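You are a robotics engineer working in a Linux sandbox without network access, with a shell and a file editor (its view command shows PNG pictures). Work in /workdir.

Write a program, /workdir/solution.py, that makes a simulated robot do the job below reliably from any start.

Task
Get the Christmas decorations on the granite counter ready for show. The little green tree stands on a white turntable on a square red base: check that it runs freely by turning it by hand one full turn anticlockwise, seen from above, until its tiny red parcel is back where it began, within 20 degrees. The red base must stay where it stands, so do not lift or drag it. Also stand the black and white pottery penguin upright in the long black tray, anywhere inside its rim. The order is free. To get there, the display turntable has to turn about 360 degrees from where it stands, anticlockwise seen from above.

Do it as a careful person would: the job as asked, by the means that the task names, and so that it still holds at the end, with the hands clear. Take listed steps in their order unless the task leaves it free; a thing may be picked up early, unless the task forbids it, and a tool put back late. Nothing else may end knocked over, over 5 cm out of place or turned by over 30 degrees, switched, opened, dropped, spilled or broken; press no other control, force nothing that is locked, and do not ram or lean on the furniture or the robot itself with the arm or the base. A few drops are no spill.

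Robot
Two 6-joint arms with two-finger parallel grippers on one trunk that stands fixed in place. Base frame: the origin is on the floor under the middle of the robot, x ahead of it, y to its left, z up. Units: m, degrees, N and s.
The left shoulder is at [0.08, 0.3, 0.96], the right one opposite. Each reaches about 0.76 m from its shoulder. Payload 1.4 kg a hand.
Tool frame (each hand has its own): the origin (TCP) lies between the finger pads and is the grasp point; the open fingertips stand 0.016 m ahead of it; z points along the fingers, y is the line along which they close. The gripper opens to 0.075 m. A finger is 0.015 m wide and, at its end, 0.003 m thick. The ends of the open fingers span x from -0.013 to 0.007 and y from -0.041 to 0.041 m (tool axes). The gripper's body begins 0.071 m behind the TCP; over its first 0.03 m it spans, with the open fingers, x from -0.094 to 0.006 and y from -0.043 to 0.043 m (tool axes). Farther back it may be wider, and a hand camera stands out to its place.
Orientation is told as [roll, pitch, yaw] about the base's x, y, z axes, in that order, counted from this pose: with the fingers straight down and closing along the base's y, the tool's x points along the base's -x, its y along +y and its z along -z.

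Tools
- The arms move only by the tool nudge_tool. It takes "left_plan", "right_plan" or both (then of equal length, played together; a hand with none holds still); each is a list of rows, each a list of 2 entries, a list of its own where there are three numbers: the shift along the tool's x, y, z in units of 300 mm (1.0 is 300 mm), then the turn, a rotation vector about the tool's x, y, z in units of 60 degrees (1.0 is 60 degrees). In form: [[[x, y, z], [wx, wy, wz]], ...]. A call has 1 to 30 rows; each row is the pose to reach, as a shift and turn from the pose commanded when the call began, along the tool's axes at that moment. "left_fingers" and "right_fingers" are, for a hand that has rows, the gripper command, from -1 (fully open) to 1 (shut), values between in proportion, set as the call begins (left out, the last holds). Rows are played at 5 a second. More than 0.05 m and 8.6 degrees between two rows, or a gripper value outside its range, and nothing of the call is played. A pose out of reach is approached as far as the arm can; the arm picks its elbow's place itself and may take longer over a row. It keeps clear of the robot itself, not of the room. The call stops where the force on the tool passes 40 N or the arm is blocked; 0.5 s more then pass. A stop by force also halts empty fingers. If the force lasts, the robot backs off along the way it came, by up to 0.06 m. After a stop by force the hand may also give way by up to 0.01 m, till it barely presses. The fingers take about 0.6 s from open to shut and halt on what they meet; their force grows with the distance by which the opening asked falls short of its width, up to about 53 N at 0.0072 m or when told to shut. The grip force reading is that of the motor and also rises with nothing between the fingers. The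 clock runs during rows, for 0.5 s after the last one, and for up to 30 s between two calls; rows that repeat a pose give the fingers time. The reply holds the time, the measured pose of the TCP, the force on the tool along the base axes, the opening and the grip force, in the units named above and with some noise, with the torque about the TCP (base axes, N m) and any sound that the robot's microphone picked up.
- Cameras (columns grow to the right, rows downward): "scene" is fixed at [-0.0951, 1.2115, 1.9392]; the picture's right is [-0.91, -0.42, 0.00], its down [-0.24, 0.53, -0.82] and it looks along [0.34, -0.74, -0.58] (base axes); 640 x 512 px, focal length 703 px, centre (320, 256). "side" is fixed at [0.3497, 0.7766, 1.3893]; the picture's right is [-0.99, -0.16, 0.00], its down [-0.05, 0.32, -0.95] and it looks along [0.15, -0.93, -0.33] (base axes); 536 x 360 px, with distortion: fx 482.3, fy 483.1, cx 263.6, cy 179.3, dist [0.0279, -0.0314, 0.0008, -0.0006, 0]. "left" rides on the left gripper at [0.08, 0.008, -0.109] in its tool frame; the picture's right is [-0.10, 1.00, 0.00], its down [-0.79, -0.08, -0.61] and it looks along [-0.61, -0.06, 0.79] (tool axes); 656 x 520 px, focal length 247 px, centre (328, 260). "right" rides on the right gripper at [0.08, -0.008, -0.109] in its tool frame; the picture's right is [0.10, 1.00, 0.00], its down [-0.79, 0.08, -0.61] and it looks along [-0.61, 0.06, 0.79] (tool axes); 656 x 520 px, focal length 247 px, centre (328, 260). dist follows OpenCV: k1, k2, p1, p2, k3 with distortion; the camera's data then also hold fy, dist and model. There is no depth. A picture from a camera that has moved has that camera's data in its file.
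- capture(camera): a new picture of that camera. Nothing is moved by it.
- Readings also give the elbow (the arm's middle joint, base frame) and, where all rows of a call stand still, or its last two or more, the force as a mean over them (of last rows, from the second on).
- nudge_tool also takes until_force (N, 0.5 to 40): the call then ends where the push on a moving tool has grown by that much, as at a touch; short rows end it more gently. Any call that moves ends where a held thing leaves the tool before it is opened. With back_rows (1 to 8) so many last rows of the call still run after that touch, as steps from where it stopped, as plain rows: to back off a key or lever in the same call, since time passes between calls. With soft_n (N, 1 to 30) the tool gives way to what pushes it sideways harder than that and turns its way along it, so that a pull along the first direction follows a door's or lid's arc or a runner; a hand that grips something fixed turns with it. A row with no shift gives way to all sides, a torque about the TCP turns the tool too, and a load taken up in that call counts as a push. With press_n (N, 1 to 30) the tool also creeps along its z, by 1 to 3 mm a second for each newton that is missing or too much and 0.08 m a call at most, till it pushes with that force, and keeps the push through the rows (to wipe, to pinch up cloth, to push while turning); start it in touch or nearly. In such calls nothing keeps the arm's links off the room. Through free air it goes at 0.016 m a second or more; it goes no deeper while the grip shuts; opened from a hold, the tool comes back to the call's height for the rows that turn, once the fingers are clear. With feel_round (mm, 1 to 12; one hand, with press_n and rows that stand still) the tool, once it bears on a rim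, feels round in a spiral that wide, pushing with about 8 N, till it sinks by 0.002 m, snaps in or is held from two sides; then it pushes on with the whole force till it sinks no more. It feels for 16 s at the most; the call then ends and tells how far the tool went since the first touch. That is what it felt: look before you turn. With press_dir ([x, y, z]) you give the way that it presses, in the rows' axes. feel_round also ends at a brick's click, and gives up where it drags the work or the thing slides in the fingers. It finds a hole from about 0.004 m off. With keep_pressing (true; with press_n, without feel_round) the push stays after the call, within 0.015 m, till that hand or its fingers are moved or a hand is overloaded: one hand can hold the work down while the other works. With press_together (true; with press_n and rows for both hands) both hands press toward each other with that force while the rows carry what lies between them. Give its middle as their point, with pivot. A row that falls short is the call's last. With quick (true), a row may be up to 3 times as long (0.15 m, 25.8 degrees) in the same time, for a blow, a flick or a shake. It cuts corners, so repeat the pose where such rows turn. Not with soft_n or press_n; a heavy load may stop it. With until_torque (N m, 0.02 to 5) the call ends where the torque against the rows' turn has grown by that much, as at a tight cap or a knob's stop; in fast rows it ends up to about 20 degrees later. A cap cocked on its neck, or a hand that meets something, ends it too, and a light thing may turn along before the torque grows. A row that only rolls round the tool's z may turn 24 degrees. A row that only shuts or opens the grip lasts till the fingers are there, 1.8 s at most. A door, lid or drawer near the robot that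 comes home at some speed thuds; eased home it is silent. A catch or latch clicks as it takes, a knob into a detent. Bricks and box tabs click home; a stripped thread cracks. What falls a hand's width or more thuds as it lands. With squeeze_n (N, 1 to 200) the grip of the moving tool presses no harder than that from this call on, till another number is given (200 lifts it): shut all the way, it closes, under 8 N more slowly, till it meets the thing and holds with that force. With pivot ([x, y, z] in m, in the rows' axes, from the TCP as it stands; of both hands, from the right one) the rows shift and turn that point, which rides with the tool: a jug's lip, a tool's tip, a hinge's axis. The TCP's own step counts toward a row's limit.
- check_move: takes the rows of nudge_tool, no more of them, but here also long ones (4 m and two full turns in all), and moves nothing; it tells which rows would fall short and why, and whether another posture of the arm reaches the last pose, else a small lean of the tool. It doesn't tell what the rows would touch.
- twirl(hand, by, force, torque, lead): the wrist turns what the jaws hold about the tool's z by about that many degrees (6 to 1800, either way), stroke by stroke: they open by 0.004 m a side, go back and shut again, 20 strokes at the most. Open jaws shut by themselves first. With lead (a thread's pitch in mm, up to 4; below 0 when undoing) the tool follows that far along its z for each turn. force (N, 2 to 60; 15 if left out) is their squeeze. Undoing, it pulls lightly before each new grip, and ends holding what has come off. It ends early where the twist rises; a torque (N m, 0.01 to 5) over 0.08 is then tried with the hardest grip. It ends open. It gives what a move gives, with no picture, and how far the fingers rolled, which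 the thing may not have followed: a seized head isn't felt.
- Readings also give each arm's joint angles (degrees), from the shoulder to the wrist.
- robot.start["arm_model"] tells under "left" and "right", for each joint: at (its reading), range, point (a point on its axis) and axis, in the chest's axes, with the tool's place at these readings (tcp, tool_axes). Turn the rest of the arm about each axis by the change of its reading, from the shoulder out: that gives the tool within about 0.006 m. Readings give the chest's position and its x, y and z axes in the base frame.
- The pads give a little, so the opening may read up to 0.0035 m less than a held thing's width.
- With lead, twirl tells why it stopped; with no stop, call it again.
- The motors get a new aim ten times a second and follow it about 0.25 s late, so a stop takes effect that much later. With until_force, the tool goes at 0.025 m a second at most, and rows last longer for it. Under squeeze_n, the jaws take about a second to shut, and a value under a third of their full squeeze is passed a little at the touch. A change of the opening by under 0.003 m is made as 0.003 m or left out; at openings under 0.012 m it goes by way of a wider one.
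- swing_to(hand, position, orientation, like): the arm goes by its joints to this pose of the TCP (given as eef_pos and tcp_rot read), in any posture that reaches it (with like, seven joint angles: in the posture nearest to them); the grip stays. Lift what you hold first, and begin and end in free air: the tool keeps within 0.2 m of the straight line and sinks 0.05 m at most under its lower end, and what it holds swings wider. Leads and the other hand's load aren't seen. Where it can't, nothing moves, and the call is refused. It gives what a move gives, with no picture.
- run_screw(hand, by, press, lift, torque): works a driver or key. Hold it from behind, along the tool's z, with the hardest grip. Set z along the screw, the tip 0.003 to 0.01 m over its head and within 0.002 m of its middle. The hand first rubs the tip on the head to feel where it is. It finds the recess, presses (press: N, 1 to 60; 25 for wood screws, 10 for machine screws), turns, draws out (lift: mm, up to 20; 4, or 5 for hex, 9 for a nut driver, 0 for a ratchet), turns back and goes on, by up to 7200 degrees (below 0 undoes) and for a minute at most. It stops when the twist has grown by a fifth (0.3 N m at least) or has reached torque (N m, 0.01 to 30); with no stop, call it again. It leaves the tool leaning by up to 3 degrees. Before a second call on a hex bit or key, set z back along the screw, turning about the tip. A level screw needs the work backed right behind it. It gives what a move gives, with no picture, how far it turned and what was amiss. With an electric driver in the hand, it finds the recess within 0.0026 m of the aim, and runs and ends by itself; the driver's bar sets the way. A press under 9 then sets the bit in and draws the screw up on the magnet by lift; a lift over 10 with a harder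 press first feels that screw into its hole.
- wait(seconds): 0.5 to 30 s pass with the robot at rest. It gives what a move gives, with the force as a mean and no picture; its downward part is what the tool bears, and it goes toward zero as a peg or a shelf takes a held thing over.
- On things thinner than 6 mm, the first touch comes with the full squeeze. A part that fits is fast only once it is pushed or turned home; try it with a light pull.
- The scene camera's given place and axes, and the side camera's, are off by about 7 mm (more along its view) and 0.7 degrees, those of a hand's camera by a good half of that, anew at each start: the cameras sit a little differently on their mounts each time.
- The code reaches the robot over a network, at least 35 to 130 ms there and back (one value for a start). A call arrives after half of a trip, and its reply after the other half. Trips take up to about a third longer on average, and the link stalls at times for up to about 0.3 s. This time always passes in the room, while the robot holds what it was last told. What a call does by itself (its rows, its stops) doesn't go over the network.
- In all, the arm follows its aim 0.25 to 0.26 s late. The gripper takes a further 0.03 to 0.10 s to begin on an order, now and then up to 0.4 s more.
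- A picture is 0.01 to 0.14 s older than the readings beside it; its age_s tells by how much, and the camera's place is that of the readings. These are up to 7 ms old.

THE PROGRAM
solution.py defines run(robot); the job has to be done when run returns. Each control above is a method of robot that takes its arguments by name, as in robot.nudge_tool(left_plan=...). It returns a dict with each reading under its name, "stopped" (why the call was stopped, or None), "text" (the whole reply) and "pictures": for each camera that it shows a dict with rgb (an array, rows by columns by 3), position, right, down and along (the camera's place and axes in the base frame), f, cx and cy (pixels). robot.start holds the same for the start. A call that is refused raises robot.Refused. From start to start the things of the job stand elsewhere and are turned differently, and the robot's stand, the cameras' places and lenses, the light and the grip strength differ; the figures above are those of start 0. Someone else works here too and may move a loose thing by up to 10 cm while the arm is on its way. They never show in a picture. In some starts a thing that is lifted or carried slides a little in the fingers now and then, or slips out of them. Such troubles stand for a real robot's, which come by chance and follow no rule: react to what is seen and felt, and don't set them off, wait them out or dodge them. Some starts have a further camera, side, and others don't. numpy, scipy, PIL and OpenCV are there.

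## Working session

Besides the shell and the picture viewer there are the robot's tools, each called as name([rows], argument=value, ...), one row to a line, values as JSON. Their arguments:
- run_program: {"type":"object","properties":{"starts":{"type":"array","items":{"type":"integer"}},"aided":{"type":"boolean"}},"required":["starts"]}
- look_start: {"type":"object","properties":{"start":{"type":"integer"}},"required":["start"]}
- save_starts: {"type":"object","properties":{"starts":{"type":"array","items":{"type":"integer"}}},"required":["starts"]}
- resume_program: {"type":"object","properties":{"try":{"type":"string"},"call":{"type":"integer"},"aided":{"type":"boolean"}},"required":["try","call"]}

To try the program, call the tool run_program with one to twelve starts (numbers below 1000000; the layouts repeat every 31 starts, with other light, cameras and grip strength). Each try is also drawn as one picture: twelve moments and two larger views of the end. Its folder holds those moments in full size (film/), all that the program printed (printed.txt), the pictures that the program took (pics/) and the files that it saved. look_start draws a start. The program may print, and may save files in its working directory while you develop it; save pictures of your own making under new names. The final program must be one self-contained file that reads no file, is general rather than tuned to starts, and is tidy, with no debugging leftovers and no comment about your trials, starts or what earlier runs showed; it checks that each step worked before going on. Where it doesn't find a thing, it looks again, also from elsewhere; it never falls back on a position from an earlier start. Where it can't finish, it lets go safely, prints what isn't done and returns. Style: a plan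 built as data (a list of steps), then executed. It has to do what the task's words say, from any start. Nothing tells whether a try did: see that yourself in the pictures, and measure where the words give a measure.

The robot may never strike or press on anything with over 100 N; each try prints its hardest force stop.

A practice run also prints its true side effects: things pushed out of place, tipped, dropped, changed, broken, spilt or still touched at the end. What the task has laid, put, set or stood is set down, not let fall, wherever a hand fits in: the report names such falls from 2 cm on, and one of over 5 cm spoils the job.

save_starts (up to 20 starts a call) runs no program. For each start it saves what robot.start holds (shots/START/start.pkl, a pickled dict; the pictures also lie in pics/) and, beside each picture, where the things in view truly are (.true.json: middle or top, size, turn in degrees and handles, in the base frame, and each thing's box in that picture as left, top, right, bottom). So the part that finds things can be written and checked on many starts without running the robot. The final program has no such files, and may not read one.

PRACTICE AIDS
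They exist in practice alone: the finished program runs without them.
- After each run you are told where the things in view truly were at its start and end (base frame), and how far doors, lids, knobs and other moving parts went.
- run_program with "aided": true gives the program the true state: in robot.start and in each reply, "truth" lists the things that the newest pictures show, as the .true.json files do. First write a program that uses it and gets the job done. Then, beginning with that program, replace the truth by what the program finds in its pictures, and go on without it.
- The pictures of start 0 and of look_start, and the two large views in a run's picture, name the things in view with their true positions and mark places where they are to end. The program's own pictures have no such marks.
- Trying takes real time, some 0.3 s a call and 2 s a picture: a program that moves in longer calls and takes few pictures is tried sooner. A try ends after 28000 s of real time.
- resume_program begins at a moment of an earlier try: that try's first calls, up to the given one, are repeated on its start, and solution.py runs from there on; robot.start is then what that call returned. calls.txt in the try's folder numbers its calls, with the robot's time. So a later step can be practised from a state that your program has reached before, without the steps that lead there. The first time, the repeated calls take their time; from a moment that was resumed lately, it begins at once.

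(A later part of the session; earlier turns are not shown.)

```bash
cd /workdir && cat src/c_vision.py src/d_arm.py
```

```text
# ---------------------------------------------------------------- seeing

Sighting = namedtuple("Sighting", "pose quality length")     # the share of the outline that fits, and its length


def ramp(values, low, high):
    return np.clip((values - low) / (high - low), 0, 1)


class View:
    """A picture, taken from a camera whose axes are the picture's right, down and along."""

    def __init__(self, picture, camera, in_front=()):
        self.camera = camera
        self.focal = picture["f"]
        self.centre = np.array([picture["cx"], picture["cy"]]) - 0.5
        self.rgb = np.asarray(picture["rgb"])[..., :3].astype(np.float32)
        self.size = np.array(self.rgb.shape[1::-1])
        self.hidden = cv2.dilate(self.silhouette(in_front), np.ones((7, 7), np.uint8)) > 0
        r, g, b = cv2.split(cv2.GaussianBlur(self.rgb, (0, 0), 0.7))
        log_r, log_g, log_b = np.log([r + 10, g + 10, b + 10])
        granite = self.project(COUNTER_TOP)
        granite = granite[self.shows(granite)]
        warmth, wood = (tint / max(np.percentile(self.pick(tint, granite) if len(granite) > 30 else tint, 60), 10)
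                        for tint in (r - b, (r + g) / 2 - b / 2))
        white = ramp(b / np.median(g[~self.hidden]), 1.3, 2.2) * ramp(log_b - log_r, -0.65, -0.45)
        red, green = ramp(log_r - 2 * log_g + log_b, 0.2, 0.55), ramp(log_g - log_r, 0, 0.2)
        black = ramp(warmth, 0.85, 0.5) * (1 - green)
        self.colours = {"red": red, "green": green, "black": black, "pied": np.maximum(black, white) * (1 - red),
                        "wood": ramp(cv2.GaussianBlur(wood, (0, 0), 1.5), 1.2, 1.7),
                        "gold": ramp(log_g - log_b, 0.35, 0.6) * ramp(log_r - log_g, -0.1, 0.05)}
        self.contrasts = {"red": [np.maximum(r - 2 * g + b, 0)], "green": [np.maximum(2 * g - r - b, 0)], "white": [b],
                          "grey": [b - r], "orange": [r - b], "black": [40 * ramp(warmth, 0.95, 0.35)], "wood": [30 * wood],
                          "glossy": [np.maximum(70 * ramp(warmth, 1.3, 0), 50 * white), -25 * log_r]}

    def project(self, points):
        local = self.camera.to_local(points)
        return self.centre + self.focal * local[..., :2] / np.maximum(local[..., 2:], 1e-3)

    def rays(self, pixels):
        return normalised(np.column_stack([(pixels - self.centre) / self.focal, np.ones(len(pixels))]) @ self.camera.R.T)

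    def silhouette(self, solids):
        mask = np.zeros(self.size[::-1], np.uint8)
        for solid in solids:
            cv2.fillConvexPoly(mask, cv2.convexHull(np.round(self.project(solid)).astype(np.int32)), 1)
        return mask

    def pick(self, image, pixels):
        index = np.clip(np.round(pixels).astype(int), 0, self.size - 1)
        return image[index[..., 1], index[..., 0]]

    def shows(self, pixels, border=0):
        return ((pixels > border) & (pixels < self.size - 1 - border)).all(-1) & ~self.pick(self.hidden, pixels)

    def edges(self, colour, pixels, normals, reach):
        """Where the colour falls off most within reach along each normal, and how steeply."""
        steps = np.arange(-reach - 2.5, reach + 2.51, 0.5)
        line = pixels[:, None] + steps[:, None] * normals[:, None]
        values = [map_coordinates(image, [line[..., 1], line[..., 0]], order=1, mode="nearest") for image in self.contrasts[colour]]
        kernel = np.array([0.3, 0.7, 1, 1, 0, -1, -1, -0.7, -0.3]) / 3
        fall = np.lib.stride_tricks.sliding_window_view(values, len(kernel), axis=-1).dot(kernel).max(0)
        steps = steps[4:-4]
        best = np.argmax((fall * np.exp(-0.5 * (steps / (1.5 * reach)) ** 2))[:, 1:-1], axis=1) + 1
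        before, peak, after = (fall[np.arange(len(pixels)), best + k] for k in (-1, 0, 1))
        offset = steps[best] + 0.5 * np.clip(0.5 * (before - after) / np.minimum(before - 2 * peak + after, -1e-6), -1, 1)
        return pixels + normals * offset[:, None], peak


def calibrate(picture, tool, opening):
    """The hand camera's true pose in the tool frame, from where the open fingers appear in it."""
    axes = Rotation.from_matrix(np.array([picture[key] for key in ("right", "down", "along")]).T).as_matrix()
    view = View(picture, Pose(tool.to_local(picture["position"]), tool.R.T @ axes))
    counts = [14, 5, 3, 2, 7, 16]
    points = np.vstack([a + (b - a) * (np.arange(n)[:, None] + 0.5) / n
                        for a, b, n in zip(FINGER_EDGE, FINGER_EDGE[1:], counts)])
    points = both_sides(points + [0, opening / 2, 0])
    tangents = both_sides(np.repeat(np.diff(FINGER_EDGE, axis=0), counts, axis=0))
    outward = np.repeat([1, -1], sum(counts))[:, None]
    spread = np.repeat([0.006, 0.012], 3)

    def seen(model, change):
        return view.project(Pose(change[:3], turn(change[3:])).to_base(model))

    change = np.zeros(6)
    for reach in (22, 16, 10, 6, 4, 3, 2, 2):
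        pixels = seen(points, change)
        normals = normalised(seen(points + 0.01 * tangents, change) - pixels)[:, ::-1] * [1, -1] * outward
        targets, strength = view.edges("grey", pixels, normals, reach)
        clear = strength > 15
        change = least_squares(lambda x: np.r_[((seen(points, x) - targets) * normals).sum(1)[clear], x / spread],
                               change, loss="cauchy", f_scale=0.3 * reach, x_scale=1e-3).x
    if np.mean(clear & (np.linalg.norm(targets - pixels, axis=1) < 1)) < 0.5:
        return view.camera
    fingers = Pose(change[:3], turn(change[3:]))
    return Pose(fingers.to_local(view.camera.p), fingers.R.T @ view.camera.R)


def outline(view, thing, pose):
    """The thing's visible outline: for each part its colour, points on it and outward normals."""
    eye = pose.to_local(view.camera.p)
    parts = sorted(thing.parts, key=lambda part: round(part[0].mean(0) @ np.minimum(eye, [np.inf, np.inf, 0]), 6))
    labels = np.full(view.size[::-1], -1, np.int8)
    hulls = []
    for k, (points, _) in enumerate(parts):
        pixels = np.clip(view.project(pose.to_base(points)), -3000, 3000)
        order = cv2.convexHull(pixels.astype(np.float32), returnPoints=False)[:, 0]
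        cv2.fillConvexPoly(labels, np.round(pixels[order] * 16).astype(np.int32), k, shift=4)
        hulls.append((points[order], pixels[order]))
    for k, (points, corners) in enumerate(hulls):
        colour = parts[k][1]
        sides = np.roll(corners, -1, axis=0) - corners
        lengths = np.linalg.norm(sides, axis=1) + 1e-9
        starts = np.r_[0, np.cumsum(lengths)]
        marks = np.arange(1.5, starts[-1], 3.0)
        side = np.searchsorted(starts, marks, "right") - 1
        share = ((marks - starts[side]) / lengths[side])[:, None]
        samples = points[side] + share * (np.roll(points, -1, axis=0) - points)[side]
        pixels = view.project(pose.to_base(samples))
        normals = normalised(sides[side])[:, ::-1] * [1, -1]
        normals *= np.sign(((pixels - corners.mean(0)) * normals).sum(1))[:, None]
        beyond = view.pick(labels, pixels + 2 * normals)
        alike = [i for i, part in enumerate(parts) if part[1] == colour]
        keep = (view.shows(pixels, 4) & (view.pick(labels, pixels - 1.5 * normals) == k)
                & (beyond < k) & ~np.isin(beyond, alike))
        if colour and keep.any():
            yield colour, samples[keep], normals[keep]


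def fit(view, thing, guess, reaches, shift=0.02, lean=4.0, spin=10.0):
    """Lay the thing's outline on the picture's edges, about within shift, lean and spin of the guess."""
    spread = np.r_[np.broadcast_to(shift, 3), np.radians([lean, lean, spin])]
    change, quality = np.zeros(6), 0.0

    def posed(x):
        return Pose(guess.p + x[:3], guess.R @ turn(x[3:]))

    def misfit(x):
        return ((view.project(posed(x).to_base(points)) - targets) * normals).sum(1)

    for reach in reaches:
        found = [(samples, out, *view.edges(colour, view.project(posed(change).to_base(samples)), out, reach))
                 for colour, samples, out in outline(view, thing, posed(change))]
        if sum(len(part[0]) for part in found) < 20:
            return Sighting(guess, 0.0, 0.0)
        points, normals, targets, strength = (np.concatenate(column) for column in zip(*found))
        clear = strength > 6
        for _ in range(4):
            error = misfit(change)
            slope = np.stack([(misfit(change + 1e-6 * e) - error) / 1e-6 for e in np.eye(6)], axis=1)
            weight = clear / (1 + (error / (0.3 * reach)) ** 2) / max(1, 0.5 * reach) ** 2
            change = change - np.linalg.solve(slope.T @ (weight[:, None] * slope) + np.diag(spread ** -2.0),
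                                              slope.T @ (weight * error) + change / spread ** 2)
        quality = np.mean(clear & (np.abs(error) < 1.5))
    return Sighting(posed(change), quality, len(points) * np.linalg.norm(view.camera.to_local(posed(change).to_base(thing.anchor))))


def facing(rays, axis):
    """Frames with z along the axis and x as nearly along each ray as can be."""
    across = normalised(np.cross(axis, rays))
    return np.stack([np.cross(across, axis), across, np.broadcast_to(axis, across.shape)], axis=-1)


def likeness(view, thing, origins, frames):
    """From 0 to 1 for each pose: how well the colours at the thing's probes agree."""
    score = np.ones(len(origins))
    for k, (points, colour, wanted) in enumerate(thing.probes):
        pixels = view.project(origins[:, None] + points @ frames.transpose(0, 2, 1))
        shown = view.shows(pixels)
        agree = view.pick(view.colours[colour], pixels)
        agree = np.where(shown, agree if wanted else 1 - agree, 0.3 if k == 0 else 0.6)
        score *= agree.mean(1)
    return score


def likeness_at(view, thing, pose):
    ray = pose.to_base(thing.anchor) - view.camera.p
    frames = facing(ray[None], pose.R[:, 2]) if thing.round else pose.R[None]
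    return likeness(view, thing, pose.p[None], frames)[0]


def candidates(view, thing, near, within):
    """The few poses on the counter whose colours agree best."""
    usable = (view.colours[thing.probes[0][1]] > 0.5) & ~view.hidden
    rays = view.rays(np.argwhere(usable[::thing.stride, ::thing.stride])[:, ::-1] * thing.stride)
    ranges = 0.09 * 1.05 ** np.arange(44)
    anchors = view.camera.p + rays[:, None] * ranges[:, None]
    ray, step = np.nonzero((np.abs(anchors[..., 2] - thing.anchor[2] - COUNTER_HEIGHT) < 0.025 + 0.08 * ranges)
                           & (np.linalg.norm((anchors - near)[..., :2], axis=-1) < within + 0.03))
    if not len(ray):
        return []
    choices = [facing(rays[ray], axis) for axis in thing.axes] if thing.round else \
        [np.broadcast_to(yaw(a), (len(ray), 3, 3)) for a in range(0, thing.repeat, 10)]
    origins = [anchors[ray, step] - frames @ thing.anchor for frames in choices]
    scores = np.concatenate([likeness(view, thing, *each) for each in zip(origins, choices)])
    origins, frames, best = np.concatenate(origins), np.concatenate(choices), []
    while len(best) < 3 and scores.max() > 0.12:
        k = np.argmax(scores)
        best.append(Pose(origins[k], frames[k]))
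        scores[np.linalg.norm(origins - origins[k], axis=1) < 0.03] = 0
    return best


def merit(sighting):
    return sighting.length * sighting.quality ** 2


def track(view, thing, expected, within):
    """The pose of a thing that is turned as expected but may seem shifted, going by its outline alone."""
    shifts = grid(*[np.linspace(-0.6, 0.6, 3) * within] * 3)
    best = max((fit(view, thing, expected.shifted(shift), (14, 9, 6, 4, 3, 2, 2), lean=2, spin=4) for shift in shifts), key=merit)
    if best.quality < 0.45:
        raise Trouble(f"the {thing.name} is no longer where it was")
    return best.pose


def follow(view, thing, expected, quality=0.3, **leeway):
    """The thing's pose if it is very nearly where it is expected, or None."""
    sighting = max((fit(view, thing, expected, wide + (9, 6, 4, 3, 2, 2), **leeway) for wide in ((), (20, 14))),
                   key=lambda s: s.quality)
    return sighting.pose if sighting.quality > quality and likeness_at(view, thing, sighting.pose) > 0.12 else None


def find(view, thing, near=UP, within=np.inf):
    """The thing's pose, sought all over the picture or within a distance of a point, or None."""
    trials = [(spin, (10, 7, 5, 3, 2)) for spin in range(0, thing.repeat, 30)] if thing.round else \
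        [(0, wide + (9, 6, 4, 3, 2)) for wide in ((), (16, 12))]
    sightings = [fit(view, thing, Pose(pose.p, pose.R @ yaw(spin)), reaches, spin=15)
                 for pose in candidates(view, thing, near, within) for spin, reaches in trials]
    sightings = [s for s in sightings if s.quality > 0.4 and likeness_at(view, thing, s.pose) > 0.15]
    if not sightings:
        return None
    return max(sightings, key=lambda s: merit(s) * likeness_at(view, thing, s.pose)).pose


def parcel_angle(view, display):
    """The red parcel's bearing on the display, from both parcels against the disc and the tree, or None."""
    tree = view.silhouette([display.to_base(cone) for cone in TREE]) > 0
    backdrop = cv2.erode(view.silhouette([display.to_base(DISC)]) | tree, np.ones((3, 3), np.uint8)) & ~view.hidden
    eye = display.to_local(view.camera.p)
    angles = np.arange(0, 360, 1.5)
    score = np.zeros(len(angles))
    for colour, parcel in PARCELS.items():
        before = (backdrop * (2 * view.colours[colour] - 1)).astype(np.float32)
        behind = before * ~tree
        for k, angle in enumerate(angles):
            corners = parcel @ yaw(angle).T
            middle = corners.mean(0)
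            evidence = before if (eye - middle)[:2] @ middle[:2] > 0 else behind
            mask = view.silhouette([display.to_base(corners)])
            score[k] += cv2.mean(evidence, mask)[0] * cv2.countNonZero(mask)
    if score.max() < 0.15 * (0.012 * view.focal / np.linalg.norm(eye)) ** 2:
        return None
    best = angles[np.argmax(score)]
    offsets = wrap(angles - best)
    return best + np.average(offsets, weights=np.maximum(score - 0.8 * score.max(), 0) * (abs(offsets) < 30))


def standing_on(view, penguin, plane, height):
    """The penguin fitted anew as standing at a height in the plane's frame, which fixes its range."""
    eye, head = plane.to_local(view.camera.p), plane.to_local(penguin.to_base(HEAD))
    foot = eye + (head - eye) * (height + HEAD[2] - eye[2]) / (head[2] - eye[2]) - HEAD
    guess = Pose(plane.to_base(foot), plane.R @ yaw(bearing(plane.R.T @ penguin.R[:, 0])))
    return fit(view, PENGUIN, guess, (4, 3, 2, 2), shift=(0.02, 0.02, 0.001), lean=1).pose


def post_near(view, counter, point):
    """The upright on the counter within a hand's length of the point, or None; in doubt, it is taken to be the nearer."""
    sightings = []
    for ahead in np.linspace(-0.12, 0.12, 9):
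        feet = counter.to_base(counter.to_local(point) * [1, 1, 0] + grid([ahead], np.arange(-0.15, 0.15, 0.005), [0]))
        guess = Pose(feet[np.argmax(likeness(view, POST, feet, np.broadcast_to(counter.R, (len(feet), 3, 3))))], counter.R)
        sightings.append(fit(view, POST, guess, (9, 6, 4, 3, 2, 2), shift=(0.02, 0.02, 0.001), lean=2, spin=1))
    best = max(sightings, key=lambda s: s.quality - 2 * s.pose.p[0])
    return best.pose if best.quality > 0.7 and likeness_at(view, POST, best.pose) > 0.15 else None


# ---------------------------------------------------------------- the arms

FULL_OPENING = 0.075
JOINTS = [0, 1, 3, 4, 5, 6]     # the readings that belong to the six joints
STRAIGHTEST_ELBOW = 30           # any straighter, and the hand's height is poorly controlled
FRICTION = np.array([0.2, 0.85, 0.75, 0.6, 0.45, 0.3])     # by how much each soft joint trails its aim
LOOKOUT_DIP = 41                # shows the counter's front edge, with the fingertips above anything on it
CLOSE = 0.025                   # how far a thing may seem to shift between two looks from close by


class Arm:
    """One arm with its gripper and camera. `aim` is the pose last commanded, `tool` the one read."""

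    def __init__(self, cell, side):
        self.cell, self.side = cell, side
        model = cell.readings["arm_model"][side]
        chest = np.array(cell.readings["chest position"])
        self.rest_joints = np.array(model["at"])[JOINTS]
        self.limits = np.array(model["range"])[JOINTS].T
        self.pivots = np.array(model["point"])[JOINTS] + chest
        self.axes = normalised(np.array(model["axis"])[JOINTS])
        self.rest_tool = Pose(np.array(model["tcp"]) + chest, Rotation.from_matrix(np.array(model["tool_axes"]).T).as_matrix())
        self.aim = self.tool
        self.mount = calibrate(cell.readings["pictures"][side], self.tool, self.opening)

    @property
    def tool(self):
        return Pose(np.array(self.cell.readings[self.side + "_eef_pos"]), tool_axes(self.cell.readings[self.side + "_tcp_rot"]))

    @property
    def opening(self):
        return self.cell.readings[self.side + "_width"]

    @property
    def joints(self):
        return np.array(self.cell.readings[self.side + "_joint angles"])[JOINTS]

    def azimuth_to(self, point):
        return bearing(point - self.pivots[0])

    def chain(self, joints):
        """The tool's pose at these joint angles, and a point on each joint's axis and its direction."""
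        link, pivots, axes = Pose(np.zeros(3), np.eye(3)), [], []
        for pivot, axis, R in zip(self.pivots, self.axes, turn(self.axes * np.radians(joints - self.rest_joints)[:, None])):
            pivots.append(link.to_base(pivot))
            axes.append(link.R @ axis)
            link = Pose(link.to_base(pivot - R @ pivot), link.R @ R)
        return link.carrying(self.rest_tool), np.array(pivots), np.array(axes)

    def solve(self, pose):
        """Joint angles that reach the pose, or None."""
        joints = np.array([0.0, 40, 80, 0, 90, 0])
        for _ in range(40):
            tool, pivots, axes = self.chain(joints)
            error = np.r_[pose.p - tool.p, 0.2 * turn_between(tool.R, pose.R)]
            if np.linalg.norm(error) < 4e-4:
                return joints
            slope = np.hstack([np.cross(axes, tool.p - pivots), 0.2 * axes]).T
            step = np.degrees(np.linalg.solve(slope.T @ slope + 1e-4 * np.eye(6), slope.T @ error))
            joints = np.clip(joints + step * min(1, 20 / np.abs(step).max()), *self.limits)
        return None

    def postures(self, poses):
        postures = [self.solve(pose) for pose in poses]
        if any(joints is None for joints in postures):
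            raise Trouble(f"the {self.side} arm can't reach where it has to go")
        return postures

    def reaches(self, *poses):
        return all(joints is not None and joints[2] > STRAIGHTEST_ELBOW for joints in map(self.solve, poses))

    def within_reach(self, pose, limit=0.03):
        """The pose, drawn toward the shoulder by a little if it has to be."""
        for back in np.linspace(0, limit, 16):
            nearer = pose.shifted(-back * heading(self.azimuth_to(pose.p)))
            if self.reaches(nearer):
                return nearer
        return pose

    def move(self, *waypoints, opening=None, pace=0.03, **options):
        """Go through the waypoints in straight lines, by at most `pace` a row and gently enough not to set the links swinging."""
        path = [self.aim]
        for goal in waypoints:
            start = path[-1]
            path += [start.toward(goal, share) for share in np.linspace(0, 1, int(start.distance(goal) / 0.01) + 2)[1:]]
        turns = np.abs(np.diff([self.joints, *self.postures(path[1:])], axis=0)).max(1)
        way = np.cumsum([0] + [max(a.distance(b), PER_DEGREE * angle, 1e-6) for a, b, angle in zip(path, path[1:], turns)])
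        if opening is not None:
            options[self.side + "_fingers"] = float(max(1 - 2 * opening / FULL_OPENING, -1))
        calls = int(np.ceil(way[-1] / pace / 25))
        speeds = np.r_[np.convolve(np.ones(int(np.ceil(way[-1] / pace / calls))), np.ones(5)), 0]
        for call in range(calls):
            marks = np.interp((call + np.cumsum(speeds) / speeds.sum()) * way[-1] / calls, way, np.arange(len(path)))
            self.play([path[int(mark)].toward(path[int(np.ceil(mark))], mark % 1) for mark in marks], options)

    def play(self, poses, options):
        rows = [[(self.aim.to_local(pose.p) / 0.3).tolist(),
                 (np.degrees(self.aim.R.T @ turn_between(self.aim.R, pose.R)) / 60).tolist()] for pose in poses]
        try:
            self.cell.readings = self.cell.robot.nudge_tool(**{self.side + "_plan": rows}, **options)
        except self.cell.robot.Refused as refusal:
            raise Trouble(f"a move was refused: {refusal}")
        stopped = self.cell.readings["stopped"]
        self.aim = self.tool if stopped else poses[-1]
        if stopped or np.linalg.norm(self.tool.p - self.aim.p) > 0.09:
            raise Trouble(f"the {self.side} arm fell short ({stopped or 'held back'})")

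    def steer(self, *waypoints, sag=0, **options):
        """Like move, but each joint's aim leads it by as much as friction and a load will hold it back."""
        postures, aims = [self.joints, *self.postures(map(self.within_reach, waypoints))], []
        for here, there in zip(postures, postures[1:]):
            lead = FRICTION * np.clip(2 * (there - here), -1, 1) - sag
            aims += [self.chain(joints + lead)[0] for joints in (here, there)]
        self.move(*aims, **options)

    def set_fingers(self, opening, **options):
        self.move(self.aim, opening=opening, **options)

    def look(self):
        tool, finger = self.tool, FINGER + [0, self.opening / 2, 0]
        picture = self.cell.robot.capture(camera=self.side)["pictures"][self.side]
        return View(picture, tool.carrying(self.mount),
                    [tool.to_base(solid) for solid in (finger, finger * [1, -1, 1], GRIPPER_BODY)])

    def look_at(self, thing, expected, within):
        """A new view and the thing's pose in it, which has to be near the one expected."""
        view = self.look()
        pose = follow(view, thing, expected) if within <= CLOSE else None
        pose = pose or find(view, thing, expected.p, within)
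        if pose is None or np.linalg.norm(pose.to_base(thing.anchor[2] * UP) - expected.to_base(thing.anchor[2] * UP)) > within:
            raise Trouble(f"the {thing.name} is no longer where it stood")
        return view, pose


class Cell:
    """The robot, its newest readings, and the places from which its hands look over the counter."""

    def __init__(self, robot):
        self.robot, self.readings = robot, robot.start
        self.left, self.right = Arm(self, "left"), Arm(self, "right")
        self.raised = set()

    def parking(self, arm):
        return Pose(np.array([0.31, 0.27 if arm is self.left else -0.21, 1.0]), pointing(0, 80))

    def lookouts(self, arm):
        places = {"left": [(0.38, 0.24, 1.15, -5), (0.40, 0.12, 1.17, -20), (0.40, 0.30, 1.12, 10)],
                  "right": [(0.38, -0.17, 1.15, 12), (0.40, -0.05, 1.17, 25), (0.41, -0.18, 1.12, 0)]}
        return [Pose(np.array(place[:3]), pointing(place[3], LOOKOUT_DIP)) for place in places[arm.side]]

    def bring(self, arm, pose, opening=0):
        """Take one hand to a pose high before the counter, with the other out of its way."""
        for other in self.raised - {arm}:
            self.park(other)
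        if arm not in self.raised:
            arm.move(self.parking(arm), opening=0)
            self.raised.add(arm)
        arm.move(pose, opening=opening)

    def park(self, arm):
        arm.move(self.lookouts(arm)[0], self.parking(arm))
        self.raised.discard(arm)

    def park_all(self):
        for arm in list(self.raised):
            self.park(arm)

    def views(self, arms, first=()):
        for arm in arms:
            for lookout in [*first, *self.lookouts(arm)]:
                self.bring(arm, lookout)
                yield arm.look()

    def seek(self, things, arms, first=()):
        """Look from one place after another till one picture shows all the things."""
        for view in self.views(arms, first):
            poses = [find(view, thing) for thing in things]
            if None not in poses:
                return view, poses
        raise Trouble("can't find the " + " and the ".join(thing.name for thing in things))
```

```bash
cd /workdir && cat src/f_penguin.py src/g_plan.py
```

```text
# ---------------------------------------------------------------- moving the penguin

# short: by how much the pads stop short of the head's middle; sides: how far from it each open finger is
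Grasp = namedtuple("Grasp", "arm azimuth dip short sides")


def gap(thing, pose, middles, radii):
    """The least gap between some balls and the thing's blocks."""
    points, (low, high) = pose.to_local(middles)[..., None, :], np.transpose(thing.blocks, (1, 0, 2))
    outside = np.maximum(low - points, points - high)
    return ((np.linalg.norm(np.maximum(outside, 0), axis=-1) + np.minimum(outside.max(-1), 0)).min(-1) - radii).min()


class Penguin:
    """Takes the penguin by its head, carries it low over the rim and sets it down in the tray."""

    WIDE = FULL_OPENING / 2             # clears the beak whichever way it points
    SIDES = [(WIDE, WIDE), (WIDE, 0.029), (0.029, WIDE), (WIDE, 0.024), (0.024, WIDE), (0.026, 0.026)]
    DIPS = [22, 19, 16, 13, 10, 7, 4, 1]
    SHORTS = [0.07, 0.042, 0.032, 0.026, 0.022, 0.019, 0.016, 0.013, 0.01, 0.007, 0.004, 0]
    SHORTEST_HOLD = 0.022               # a grasp that stops any shorter can't hold, but may be worth a closer look
    SQUEEZE = 30
    SHUT = 2 * HEAD_RADIUS - 0.004      # fingers that shut no farther can't flick a slipping head away
    HOVER = 0.037                       # how far above their hold the open fingers pass over the head
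    CARRY_HEIGHT = TRAY_RIM + 0.012
    SAG = np.array([0, 1.25, 0.75, 2.65, 0, 0])     # by how much each joint gives under the penguin's weight

    def __init__(self, cell):
        self.cell = cell
        self.arm = self.grasp = None
        self.penguin = self.tray = None
        self.neighbours = {}
        self.spot, self.failed = np.zeros(3), []    # the penguin's place by the tray, and the grasps that failed there
        self.origin = self.goal = self.in_hand = self.level_hand = None
        self.close_by = self.missing = False

    # ---- choosing the grasp

    def fingers_round(self, grasp):
        """The tool's pose with the head between the open fingers; a level hand takes it a little higher."""
        R = self.penguin.squared().R @ pointing(grasp.azimuth, grasp.dip)
        head = PAD + [np.interp(grasp.dip, [7, 16], [0.007, 0]), np.subtract(*grasp.sides) / 2, grasp.short]
        return Pose(self.penguin.to_base(HEAD) - R @ head, R)

    def way_in(self, grasp):
        """The stages before the hold, as shifts from it: the hand comes in high, wide of its tight side, and then down."""
        wide = grasp.sides[1] - grasp.sides[0]
        stages = np.array([[-0.11, wide, 0.06], [-0.05, wide, self.HOVER], [0, wide, self.HOVER], [0, 0, self.HOVER]])
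        return stages @ (self.penguin.squared().R @ yaw(grasp.azimuth)).T

    def place(self, grasp):
        """Where the way back from the grasp crosses the tray's middle line, but well clear of its ends."""
        start, way = self.tray.to_local(self.penguin.p), heading(grasp.azimuth) @ self.tray.R
        return self.tray.to_base([np.clip(start[0] - start[1] * way[0] / way[1], -0.11, 0.11), 0, TRAY_FLOOR])

    def way_out(self, grasp):
        across = self.place(grasp) - self.penguin.p
        return np.array([share * across + self.CARRY_HEIGHT * UP for share in np.linspace(0.2, 1, 5)] + [across])

    def obstacles(self):
        return [(TRAY, self.tray)] + [(thing, self.tray.squared().carrying(pose)) for thing, pose in self.neighbours.values()]

    def gaps(self, grasp):
        """By each obstacle: the room that the hand has on its way in and out, and the room that the penguin has."""
        finger = FINGER_BALLS + [0, sum(grasp.sides) / 2, 0, 0]
        balls = np.vstack([finger, finger * [1, -1, 1, 1], BODY_BALLS])
        stages = [*self.way_in(grasp), np.zeros(3)]
        way_in, way_out = np.linspace(stages[:-1], stages[1:], 5).reshape(-1, 3), self.way_out(grasp)
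        hand = self.fingers_round(grasp).to_base(balls[:, :3]) + np.vstack([way_in, way_out])[:, None]
        load = self.penguin.p + 0.04 * UP + way_out
        return [(gap(*obstacle, hand, balls[:, 3]), gap(*obstacle, load, 0.032)) for obstacle in self.obstacles()]

    def in_reach(self, grasp):
        pose = self.fingers_round(grasp)
        return grasp.arm.reaches(pose.shifted(max(0.005 - grasp.short, 0) * heading(grasp.arm.azimuth_to(pose.p))))

    def grasps_from(self, arm, azimuth, sides):
        """The deepest grasp within reach at each dip, down to a dip that takes in the whole head."""
        grasps = []
        for dip in self.DIPS:
            grasps += list(takewhile(self.in_reach, (Grasp(arm, azimuth, dip, short, sides) for short in self.SHORTS)))[-1:]
            if grasps and grasps[-1].short == 0:
                break
        return grasps

    def drawback(self, grasp):
        """Grows as a grasp gets tight for room, narrow, stretched, slanted, close to the beak or like one that failed."""
        pose = self.fingers_round(grasp)
        room = sum(2000 * max(0.01 - hand, 0) + 100 * max(0.03 - hand, 0) + 700 * max(-load, 0) for hand, load in self.gaps(grasp))
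        narrow = 30000 * np.sum(np.subtract(self.WIDE, grasp.sides) ** 2)
        short = np.interp(grasp.short, [0, 0.013, 0.019, self.SHORTEST_HOLD, self.SHORTS[0]], [0, 9, 30, 60, 780])
        stretch = short - 0.2 * grasp.dip + 20 * np.linalg.norm(pose.p - grasp.arm.pivots[0])
        slant = 0.05 * abs(grasp.azimuth) + 0.05 * abs(grasp.azimuth - grasp.arm.azimuth_to(pose.p))
        _, aside, ahead = (self.penguin.R @ (BEAK_TIP - HEAD)) @ pose.R
        beak = 200 * max(abs(aside) - HEAD_RADIUS, 0) + 400 * max(abs(aside) + 0.003 - grasp.sides[int(aside > 0)], 0)
        alike = [max(15 - abs(grasp.azimuth - other.azimuth) - 2 * abs(grasp.dip - other.dip), 0)
                 for other in self.failed if other.arm is grasp.arm]
        return room + narrow + stretch + slant + beak * (ahead + grasp.short < PAD_CORNER[2]) + sum(alike) + 6 * len(alike) ** 3

    def choose_grasp(self, arms, azimuths=range(-42, 43, 6), openings=SIDES):
        ways = [way for arm in arms for azimuth in azimuths for way in self.grasps_from(arm, azimuth, openings[0])]
        if not ways:
            raise Trouble("the penguin is out of reach")
        self.grasp = min((way._replace(sides=sides) for way in ways for sides in openings), key=self.drawback)
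        self.arm = self.grasp.arm

    def take_in(self, view, penguin, tray):
        """Note where everything stands; a neighbour that this picture doesn't show keeps its place by the tray."""
        counter = tray.squared()
        self.tray, self.penguin = tray, penguin
        if np.linalg.norm(counter.to_local(self.penguin.p) - self.spot) > 0.04:
            self.spot, self.failed = counter.to_local(self.penguin.p), []
        for thing, pose in ((DISPLAY, find(view, DISPLAY)), (POST, post_near(view, counter, self.penguin.p))):
            if pose is not None:
                self.neighbours[thing.name] = thing, counter.inverse().carrying(pose)

    def near_lookout(self):
        middle = (self.tray.p + self.place(self.grasp)) / 2
        azimuth = 0.6 * self.arm.azimuth_to(middle)
        return self.arm.within_reach(Pose(middle - 0.16 * heading(azimuth) + 0.22 * UP, pointing(azimuth, LOOKOUT_DIP)), 0.1)

    def look_over(self, arms, first=()):
        view, (penguin, tray) = self.cell.seek([PENGUIN, TRAY], arms, first)
        self.missing = False
        self.take_in(view, standing_on(view, penguin, tray.squared(), 0), tray)
        self.choose_grasp(arms)

    def look(self, within):
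        _, self.penguin = self.arm.look_at(PENGUIN, self.penguin, within)

    # ---- steps

    def survey(self):
        """Look over the counter, then again from closer with the hand that will take the penguin."""
        self.missing = True
        self.look_over([self.cell.right, self.cell.left])
        self.look_over([self.arm], first=[self.near_lookout()])

    def approach(self):
        """Come up over the head in stages, keeping grasp and goal in step with where the readings put the penguin."""
        arm, first_seen, tray = self.arm, self.penguin, self.tray
        self.close_by, self.origin = True, None
        stages = [(20, 0.055 if self.failed else 0.038, [-12, -6, 0, 6, 12]), (0, CLOSE, [0]), (0, 0.018, [0])]
        for stage, (least_dip, within, swerves) in enumerate(stages):
            grasp = self.grasp._replace(dip=max(self.grasp.dip, least_dip))
            arm.steer(self.fingers_round(grasp).shifted(self.way_in(grasp)[stage]), opening=sum(grasp.sides), pace=0.015)
            self.look(within)
            self.tray = self.penguin.squared().carrying(first_seen.squared().inverse().carrying(tray))
            self.choose_grasp([arm], np.add(grasp.azimuth, swerves), [grasp.sides])
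        if self.grasp.short > self.SHORTEST_HOLD:
            raise Trouble(f"the penguin is out of the {arm.side} arm's reach")
        self.goal = tray.to_base(self.tray.to_local(self.place(self.grasp))) + (self.penguin.p - first_seen.p) * [0.7, 0.7, 1]

    def reach_head(self):
        """Lower the fingers round the head. Small steps stick and jump, so a miss is mended by coming down anew."""
        arm, aim = self.arm, self.fingers_round(self.grasp)
        wanted = aim.to_local(self.penguin.to_base(HEAD))
        for tolerance in (0.005, 0.006, 0.007, 0.008):
            arm.steer(aim.shifted(self.way_in(self.grasp)[-1]), aim, pace=0.008)
            if np.linalg.norm(arm.within_reach(aim).p - arm.tool.p) > 0.016:
                raise Trouble("something holds the hand back")
            self.look(within=0.015)
            head = arm.tool.to_local(self.penguin.to_base(HEAD))
            off_pads = np.linalg.norm(np.maximum(head - PAD_CORNER, 0)[::2])
            if np.all(np.abs(head - wanted) < tolerance) and off_pads < 0.0095:
                self.origin = self.penguin.p
                return
            aim = aim.shifted(0.6 * arm.tool.R @ (head - wanted))
        raise Trouble("can't get the fingers round the penguin's head")

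    def grip(self):
        arm = self.arm
        self.in_hand, self.level_hand = arm.tool.inverse().carrying(self.penguin), arm.tool.R
        arm.set_fingers(self.SHUT, squeeze_n=self.SQUEEZE)
        self.look_at_load()

    def lift(self):
        self.bring_foot(self.origin + self.CARRY_HEIGHT * UP, aside=0.04, below=0.006, pace=0.01)

    def carry(self):
        """Cross the rim in one even move."""
        self.bring_foot(np.r_[self.goal[:2], self.origin[2] + self.CARRY_HEIGHT], aside=0.014, below=0.02, pace=0.022)

    def set_down(self):
        """Lower the penguin till the hand sinks no more, and let the tray take its whole weight."""
        self.arm.steer(self.hand_for(self.goal), sag=self.SAG, pace=0.006)
        self.lower()
        self.look_at_load()
        if self.penguin.p[2] - self.goal[2] > 0.011:
            raise Trouble("the penguin doesn't come to rest where it should")

    def let_go(self):
        arm = self.arm
        if self.in_hand is not None:
            arm.set_fingers(max(sum(self.grasp.sides), arm.opening + 0.012))
            self.in_hand = None
        above = arm.tool.shifted(self.HOVER * UP)
        arm.steer(above, above.shifted(0.02 * UP - 0.06 * heading(self.grasp.azimuth)), pace=0.012)
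        self.close_by = False

    def check_tray(self):
        view, (penguin, tray) = self.cell.seek([PENGUIN, TRAY], [self.arm])
        place = tray.to_local(standing_on(view, penguin, tray, TRAY_FLOOR).p)
        if np.any(np.abs(place[:2]) > TRAY_INSIDE - 0.02):
            raise Trouble("the penguin is not inside the rim")
        print(f"The penguin stands in the tray, {1000 * abs(place[1]):.0f} mm from its middle line.")

    def withdraw(self):
        """Put a penguin that is still held back where it stood, or else straight down, and take the hands away."""
        if self.close_by and self.origin is None:
            self.failed.append(self.grasp)
        if self.holding():
            self.goal = self.origin
            if not attempt([self.carry]):
                self.goal = np.r_[self.penguin.p[:2], self.origin[2]]
        if self.holding():
            attempt([self.set_down])
        if self.close_by:
            self.let_go()
        self.cell.park_all()

    # ---- the penguin in the hand

    def holding(self):
        return self.in_hand is not None and self.arm.opening > self.SHUT + 0.002

    def look_at_load(self):
        """Find how the penguin hangs in the fingers; if the picture doesn't tell, it hangs as before."""
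        if not self.holding():
            raise Trouble("the penguin is not in the fingers")
        tool = self.arm.tool
        expected = tool.carrying(self.in_hand)
        self.penguin = follow(self.arm.look(), PENGUIN, expected, shift=(0.003, 0.003, 0.006), lean=2) or expected
        self.in_hand = tool.inverse().carrying(self.penguin)

    def hand_for(self, foot):
        """The tool's pose that puts the penguin's foot there, with the hand turned as when it took hold."""
        return self.arm.within_reach(Pose(foot - self.level_hand @ self.in_hand.p, self.level_hand))

    def bring_foot(self, foot, aside, below, pace):
        """Move the penguin till its foot is seen there, or no farther aside or below than given."""
        miss = np.zeros(3)
        for _ in range(3):
            goal = self.hand_for(foot)
            self.arm.steer(goal.shifted(-miss), sag=self.SAG, pace=pace)
            miss += self.arm.tool.p - goal.p
            self.look_at_load()
            error = self.penguin.p - foot
            if np.all(np.abs(error[:2]) < aside) and -below < error[2] < 0.025:
                return
        raise Trouble("can't bring the penguin to where it has to go")

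    def lower(self):
        arm, stalls = self.arm, 0
        for _ in range(20):
            height = arm.tool.p[2]
            arm.move(arm.aim.shifted(-0.005 * UP))
            stalls = stalls + 1 if height - arm.tool.p[2] < 0.0015 else 0
            if stalls == 2:
                break
        arm.move(arm.within_reach(arm.tool))


class FallenPenguin(Penguin):
    """Takes a penguin that has toppled by its head, so lightly that it swings upright as it rises."""

    SIDES = [(side, side) for side in (Penguin.WIDE, 0.032, 0.027)]
    DIPS = [72, 65, 58, 52, 47, 43, 39, 35]
    SHORTS = [0.012, 0.006, 0]
    SQUEEZE = 12

    def __init__(self, cell):
        super().__init__(cell)
        self.axis = None

    def fingers_round(self, grasp):
        """The hand is rolled so that its fingers close across the penguin's axis."""
        _, aside, ahead = pointing(grasp.azimuth, grasp.dip).T
        across = normalised(np.cross(self.axis, ahead))
        across *= np.sign(across @ aside)
        R = np.column_stack([np.cross(across, ahead), across, ahead])
        return Pose(self.penguin.to_base(HEAD) - R @ (PAD + [0, 0, grasp.short]), R)

    def way_in(self, grasp):
        return np.outer([-0.11, -0.07, -0.04], pointing(grasp.azimuth, grasp.dip)[:, 2])

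    def place(self, grasp):
        return self.tray.to_base([np.clip(self.tray.to_local(self.penguin.to_base(HEAD / 2))[0], -0.11, 0.11), 0, TRAY_FLOOR])

    def way_out(self, grasp):
        return np.array([HEAD])

    def obstacles(self):
        return super().obstacles() + [(FALLEN_PENGUIN, self.penguin)]

    def grasps_from(self, arm, azimuth, sides):
        return filter(self.in_reach, (Grasp(arm, azimuth, dip, short, sides) for dip in self.DIPS for short in self.SHORTS))

    def take_in(self, view, penguin, tray):
        super().take_in(view, penguin, tray)
        self.axis = penguin.R[:, 2]

    def look(self, within):
        """The tray is kept in step with where the readings put the penguin."""
        before, self.penguin = self.penguin, track(self.arm.look(), FALLEN_PENGUIN, self.penguin, within)
        self.tray = self.tray.shifted(self.penguin.to_base(HEAD) - before.to_base(HEAD))

    # ---- steps

    def survey(self):
        """Its scarf shows only from the side, so the best of all the views is taken."""
        arms, sightings = [self.cell.right, self.cell.left], []
        for view in self.cell.views(arms):
            tray = find(view, TRAY)
            penguin = tray and find(view, FALLEN_PENGUIN, tray.p, 0.18)
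            if penguin:
                sightings.append((merit(fit(view, FALLEN_PENGUIN, penguin, (2,))), view, penguin, tray))
        if not sightings:
            raise Trouble("can't find the penguin lying by the tray either")
        self.take_in(*max(sightings, key=lambda sighting: sighting[0])[1:])
        self.choose_grasp(arms)
        view, (tray,) = self.cell.seek([TRAY], [self.arm], first=[self.near_lookout()])
        expected = tray.squared().carrying(self.tray.squared().inverse().carrying(self.penguin))
        self.take_in(view, track(view, FALLEN_PENGUIN, expected, CLOSE), tray)
        self.choose_grasp([self.arm])

    def approach(self):
        self.close_by, self.origin = True, None
        for stage, within in zip(self.way_in(self.grasp), (0.04, CLOSE, CLOSE)):
            self.arm.steer(self.fingers_round(self.grasp).shifted(stage), opening=sum(self.grasp.sides), pace=0.015)
            self.look(within)

    def lift(self):
        """Raise the head over the tray, and rock the hand so that the penguin is left hanging straight."""
        arm, head = self.arm, self.in_hand.to_base(HEAD)
        self.origin = self.goal = self.place(self.grasp)
        self.grasp = self.grasp._replace(azimuth=0.6 * arm.azimuth_to(self.goal))
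        above = self.goal + HEAD + self.CARRY_HEIGHT * UP
        for dip in (36, -2, 17):
            self.level_hand = pointing(self.grasp.azimuth, dip)
            arm.steer(Pose(above - self.level_hand @ head, self.level_hand), sag=self.SAG, pace=0.012)
        hanging = self.level_hand.T @ yaw(self.grasp.azimuth + 90 - bearing(self.in_hand.R[1]))
        self.in_hand = Pose(head - hanging @ HEAD, hanging)
        self.look_at_load()


# ---------------------------------------------------------------- the plan

# A job is taken up while its goal is open and `when` holds; `back_off` follows whether or not it worked.
Job = namedtuple("Job", "goal steps back_off when", defaults=[lambda: True])
ROUNDS = 8


def make_plan(cell):
    turntable, penguin, fallen = Turntable(cell), Penguin(cell), FallenPenguin(cell)
    return [
        Job("turn the turntable one full turn anticlockwise",
            steps=[turntable.find_display, turntable.reach_tree, turntable.turn_round, turntable.check_base],
            back_off=turntable.withdraw),
        Job("stand the penguin in the tray",
            steps=[penguin.survey, penguin.approach, penguin.reach_head, penguin.grip, penguin.lift,
                   penguin.carry, penguin.set_down, penguin.let_go, penguin.check_tray],
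            back_off=penguin.withdraw),
        Job("stand the penguin in the tray",
            steps=[fallen.survey, fallen.approach, fallen.reach_head, fallen.grip, fallen.lift,
                   fallen.carry, fallen.set_down, fallen.let_go, fallen.check_tray],
            back_off=fallen.withdraw, when=lambda: penguin.missing),
    ]


def attempt(steps):
    for step in steps:
        try:
            step()
        except Trouble as trouble:
            print(f"{step.__name__.replace('_', ' ').capitalize()}: {trouble}.")
            return False
    return True


def run(robot):
    plan = make_plan(Cell(robot))
    open_goals = {job.goal for job in plan}
    for job in plan * ROUNDS:
        if job.goal in open_goals and job.when():
            if attempt(job.steps):
                open_goals.remove(job.goal)
            if not (attempt([job.back_off]) or attempt([job.back_off])):
                break
    for goal in sorted(open_goals):
        print(f"Not done: {goal}.")
```

```bash
cd /workdir && cat src/e_turn.py; echo ------; cat dev.py; echo ------; cat x12.py; echo -----; cat x16.py; echo ----; cat resume_from.txt; cat lg.sh; ls runs | tail -20
```

```text
# ---------------------------------------------------------------- turning the turntable

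class Turntable:
    """Pinches the tree's top tier lightly and swings the hand round it, as often as a full turn takes."""

    TIER_RADIUS, TIER_HEIGHT = CONES[-1][:2]
    SQUEEZE = 10
    TOLERANCE = 5

    def __init__(self, cell):
        self.cell = cell
        self.arm = self.dip = self.span = self.end = None
        self.display = self.stand = self.first_angle = None
        self.turned = 0.0

    def pose(self, azimuth, back=0.0):
        """The tool's pose with the tier between the pads, or that far back from it."""
        R = self.display.R @ pointing(azimuth - bearing(self.display.R[:, 0]), self.dip)
        return Pose(self.display.to_base(self.TIER_HEIGHT * UP) - back * R[:, 2], R)

    def before_tree(self, back):
        return self.arm.within_reach(self.pose(self.end, back))

    def swing(self, tool, angle, display_at_end):
        """Go round the tree, which the arm's readings put in a slightly different place from each side."""
        around = self.display.inverse().carrying(tool)
        self.arm.steer(*[self.display.toward(display_at_end, share).carrying(Pose(np.zeros(3), yaw(share * angle))).carrying(around)
                         for share in np.linspace(0, 1, int(abs(angle) / 5) + 2)[1:]])

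    def adopt(self, display):
        """Keep the frame of the square base turned the same way from one sighting to the next."""
        before = 0 if self.display is None else bearing(self.display.R[:, 0])
        self.display = Pose(display.p, display.R @ yaw(90 * round((before - bearing(display.R[:, 0])) / 90)))

    def look(self, within=CLOSE):
        view, display = self.arm.look_at(DISPLAY, self.display, within)
        self.adopt(display)
        return view

    def find_display(self):
        _, (display,) = self.cell.seek([DISPLAY], [self.cell.left, self.cell.right])
        self.adopt(display)
        arms = [self.cell.left, self.cell.right][::1 if display.p[1] > 0 else -1]
        for self.dip, self.span in ((35, 76), (30, 76), (30, 63), (26, 63), (22, 63), (15, 47)):
            for self.arm in arms:
                middle = self.arm.azimuth_to(display.p)
                self.end = middle + self.span / 2
                if self.arm.reaches(*[self.pose(azimuth).shifted(0.026 * heading(middle))
                                      for azimuth in (self.end - self.span, self.end)]):
                    return
        raise Trouble("the turntable is out of reach")

    def reach_tree(self):
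        self.cell.bring(self.arm, self.before_tree(0.13), FULL_OPENING)
        self.look(within=0.06)
        self.arm.move(self.before_tree(0.055))
        self.look()
        self.arm.move(self.pose(self.end), pace=0.012)
        self.measure(0)
        self.stand = self.display

    def measure(self, expected):
        """Update how far the disc has turned; `expected` is the change since the last measure."""
        self.turned += expected
        angle = parcel_angle(self.look(), self.display)
        if angle is None:
            self.arm.move(self.before_tree(0.055))
            angle = parcel_angle(self.look(), self.display)
            self.arm.move(self.pose(self.end), pace=0.012)
        if angle is None:
            raise Trouble("can't make out the parcels")
        if self.first_angle is None:
            self.first_angle = angle
        self.turned += wrap(angle - self.first_angle - self.turned)

    def pinch(self):
        """Shut the fingers on the tier from both sides alike, so that the light base isn't pushed."""
        arm = self.arm
        self.look()
        aside = arm.tool.to_local(self.display.to_base(self.TIER_HEIGHT * UP))[1]
        if abs(aside) > 0.002:
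            arm.move(arm.aim.shifted(aside * arm.aim.R[:, 1]))
        arm.set_fingers(0, squeeze_n=self.SQUEEZE)
        if abs(arm.opening - 2 * self.TIER_RADIUS) > 0.012:
            raise Trouble("the fingers have missed the tree's top tier")
        self.look()

    def stroke(self, angle):
        """Swing back with open fingers, pinch, and swing forward by the angle."""
        self.swing(self.pose(self.end), -angle, self.display)
        self.pinch()
        self.swing(self.arm.tool, angle, self.stand)
        self.arm.set_fingers(FULL_OPENING)
        self.measure(angle)

    def turn_round(self):
        for _ in range(12):
            remaining = 360 - self.turned
            if abs(remaining) < self.TOLERANCE:
                return
            self.stroke(max(remaining / np.ceil(abs(remaining) / self.span), -8))
        raise Trouble(f"the turntable has turned by {self.turned:.0f} degrees")

    def check_base(self):
        shift = np.linalg.norm((self.display.p - self.stand.p)[:2])
        print(f"The turntable has turned by {self.turned:.0f} degrees; its base is {1000 * shift:.0f} mm from where it stood.")

    def withdraw(self):
        if self.arm in self.cell.raised:
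            self.arm.set_fingers(FULL_OPENING)
            self.arm.steer(self.arm.tool.shifted(0.045 * UP - 0.08 * heading(bearing(self.arm.tool.R[:, 2]))), pace=0.015)
        self.cell.park_all()


------


# ---- development logging (not part of the final program)
import pickle, builtins, traceback
np.set_printoptions(precision=4,suppress=True,linewidth=200)
_f=open('out.txt','w'); _LOG=[]; _TRUTH={}
def dbg(*a): builtins.print(*a,file=_f,flush=True)
def print(*a): dbg('>>>',*a); builtins.print(*a)
def _step():
    return '/'.join(f.name for f in traceback.extract_stack() if f.name in dir(Turntable)+dir(Penguin)+dir(Cell) and not f.name.startswith('_'))
class _Proxy:
    def __init__(s,r): s._r=r; s.start=r.start; s.Refused=r.Refused; s.n=0
    def __getattr__(s,k):
        def call(**kw):
            r=getattr(s._r,k)(**kw); s.n+=1; s.last=r
            for t in r.get('truth') or []: _TRUTH[t['name']]=t
            return r
        return call
_play=Arm.play
def _logplay(self,poses,options):
    try: _play(self,poses,options)
    finally:
        r=self.cell.readings; h=self.side; T=self.tool; A=poses[-1]
        dbg(f"#{self.cell.robot.n} t={r['t']} {_step()} {h[0]} at {T.p} dip {np.degrees(np.arcsin(-T.R[2,2])):.0f} az {bearing(T.R[:,2]):.0f} lag {((T.p-A.p)*1000).round(1)} {np.degrees(turn_between(A.R,T.R)).round(1)} F {r[h+'_wrist_force']} w {r[h+'_width']} g {r[h+'_grasp_force']} el {r[h+'_joint angles'][3]}",r['stopped'] or '',*[l for l in r['text'].split('\n') if 'sound' in l or 'heard' in l])
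Arm.play=_logplay
_look=Arm.look
def _loglook(self):
    v=_look(self); v.arm=self
    _LOG.append((_step(),self.side,dict(self.cell.readings,**self.cell.robot.last),self.cell.robot.n)); return v
Arm.look=_loglook
def _logged(fn,name):
    def g(view,thing,*a,**k):
        p=fn(view,thing,*a,**k); T=_TRUTH.get({'tree display':'turning tree display','penguin':'pottery penguin','tray':'long black tray'}.get(thing.name),{})
        s=f"    {name} {thing.name}: "
        if p is None: s+='NONE'
        else:
            s+=f"{p.p} tilt {np.degrees(np.arccos(p.R[2,2])):.0f} q {fit(view,thing,p,(2,)).quality:.2f} l {likeness_at(view,thing,p):.2f}"
            if thing is PENGUIN: s+=f" yaw {wrap(bearing(p.R[:,0])+90):.0f} head in tool {((view.arm.tool.to_local(p.to_base(HEAD)))*1000).round(1)}"
            if thing is DISPLAY: s+=f" tier in tool {((view.arm.tool.to_local(p.to_base([0,0,.1276])))*1000).round(1)}"
        dbg(s,'| true',T.get('centre'),T.get('yaw'),T.get('tilt')); return p
    return g
find=_logged(find,'find'); follow=_logged(follow,'follow')
_measure=Turntable.measure
def _logmeasure(self,*a):
    _measure(self,*a); dbg(f"    TURNED {self.turned:.1f} true",_TRUTH.get('display turntable',{}).get('now'),'base',_TRUTH.get('turning tree display',{}).get('centre'),_TRUTH.get('turning tree display',{}).get('tilt'))
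Turntable.measure=_logmeasure
_move=Arm.move
_run=run
def run(robot):
    pickle.dump(robot.start,open('start.pkl','wb'))
    try: _run(_Proxy(robot))
    finally: pickle.dump(_LOG,open('log.pkl','wb'))
_choose=Penguin.choose_grasp
def _logchoose(self,*a):
    _choose(self,*a); g=self.grasp; P=self.neighbours.get(POST.name)
    dbg(f"    GRASP {self.arm.side} az {g.azimuth:.0f} dip {g.dip} short {g.short} gaps {(1000*np.array(self.gaps(g))).round().T.ravel()} sides {g.sides} penguin {self.penguin.p} yaw {bearing(self.penguin.R[:,0])+90:.0f} place {self.place(g)} post",P and (self.tray.squared().carrying(P[1]).p-self.penguin.p).round(3))
Penguin.choose_grasp=_logchoose

_track=track
def track(view,thing,expected,within):
    T=_TRUTH.get('pottery penguin',{})
    try: p=_track(view,thing,expected,within)
    except Trouble: dbg('    track NONE'); raise
    dbg(f"    track c {p.to_base([0,0,.06])} moved {(1000*(p.to_base(HEAD)-expected.to_base(HEAD))).round()} axis {bearing(p.R[:,2]):.0f} tilt {np.degrees(np.arccos(p.R[2,2])):.0f} q {fit(view,thing,p,(2,)).quality:.2f} head in tool {((view.arm.tool.to_local(p.to_base(HEAD)))*1000).round(1)} | true",T.get('centre'),T.get('tilt')); return p
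------


import re,glob
def resumed(robot):
    d=open('/workdir/resume_from.txt').read().split()[0]; t=robot.start['t']
    class R: start=pickle.load(open(f"/workdir/runs/{d}/start.pkl",'rb'))
    cell=Cell(R); cell.robot=robot; cell.readings=robot.start; pickle.dump(R.start,open('start.pkl','wb'))
    for a in (cell.left,cell.right):
        a.aim=a.tool
        ls=[m for m in (re.match(r'#\d+ t=(\S+) \S* %s at .* lag \[(.*?)\] \[(.*?)\].*'%a.side[0],l) for l in open(f'/workdir/runs/{d}/out.txt')) if m and float(m[1])<=t+.01]
        if ls and 'stopped' not in ls[-1][0]:
            m=ls[-1]; a.aim=Pose(a.tool.p-np.array(m[2].split(),float)/1000,turn(-np.radians(np.array(m[3].split(),float)))@a.tool.R)
        if a.tool.p[2]>1.02: cell.raised.add(a)
    return cell
-----
def _run(robot):
    cell=resumed(robot); job=make_plan(cell)[2]
    attempt(job.steps); attempt([job.back_off]); dbg('TRUTH',_TRUTH.get('pottery penguin'))
----
048_start7 55 0.008 lift 0.6
cut -c1-${2:-235} runs/$1/out.txt | grep -v "bring \|park\|find tray\|post:\|tree display"
048_start67
048_start69
048_start7
048_start75
049_start7
050_start7
051_start2
051_start29
052_start1
052_start29
053_start0
053_start1
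053_start11
053_start12
053_start14
053_start2
053_start3
053_start4
053_start8
053_start9
```

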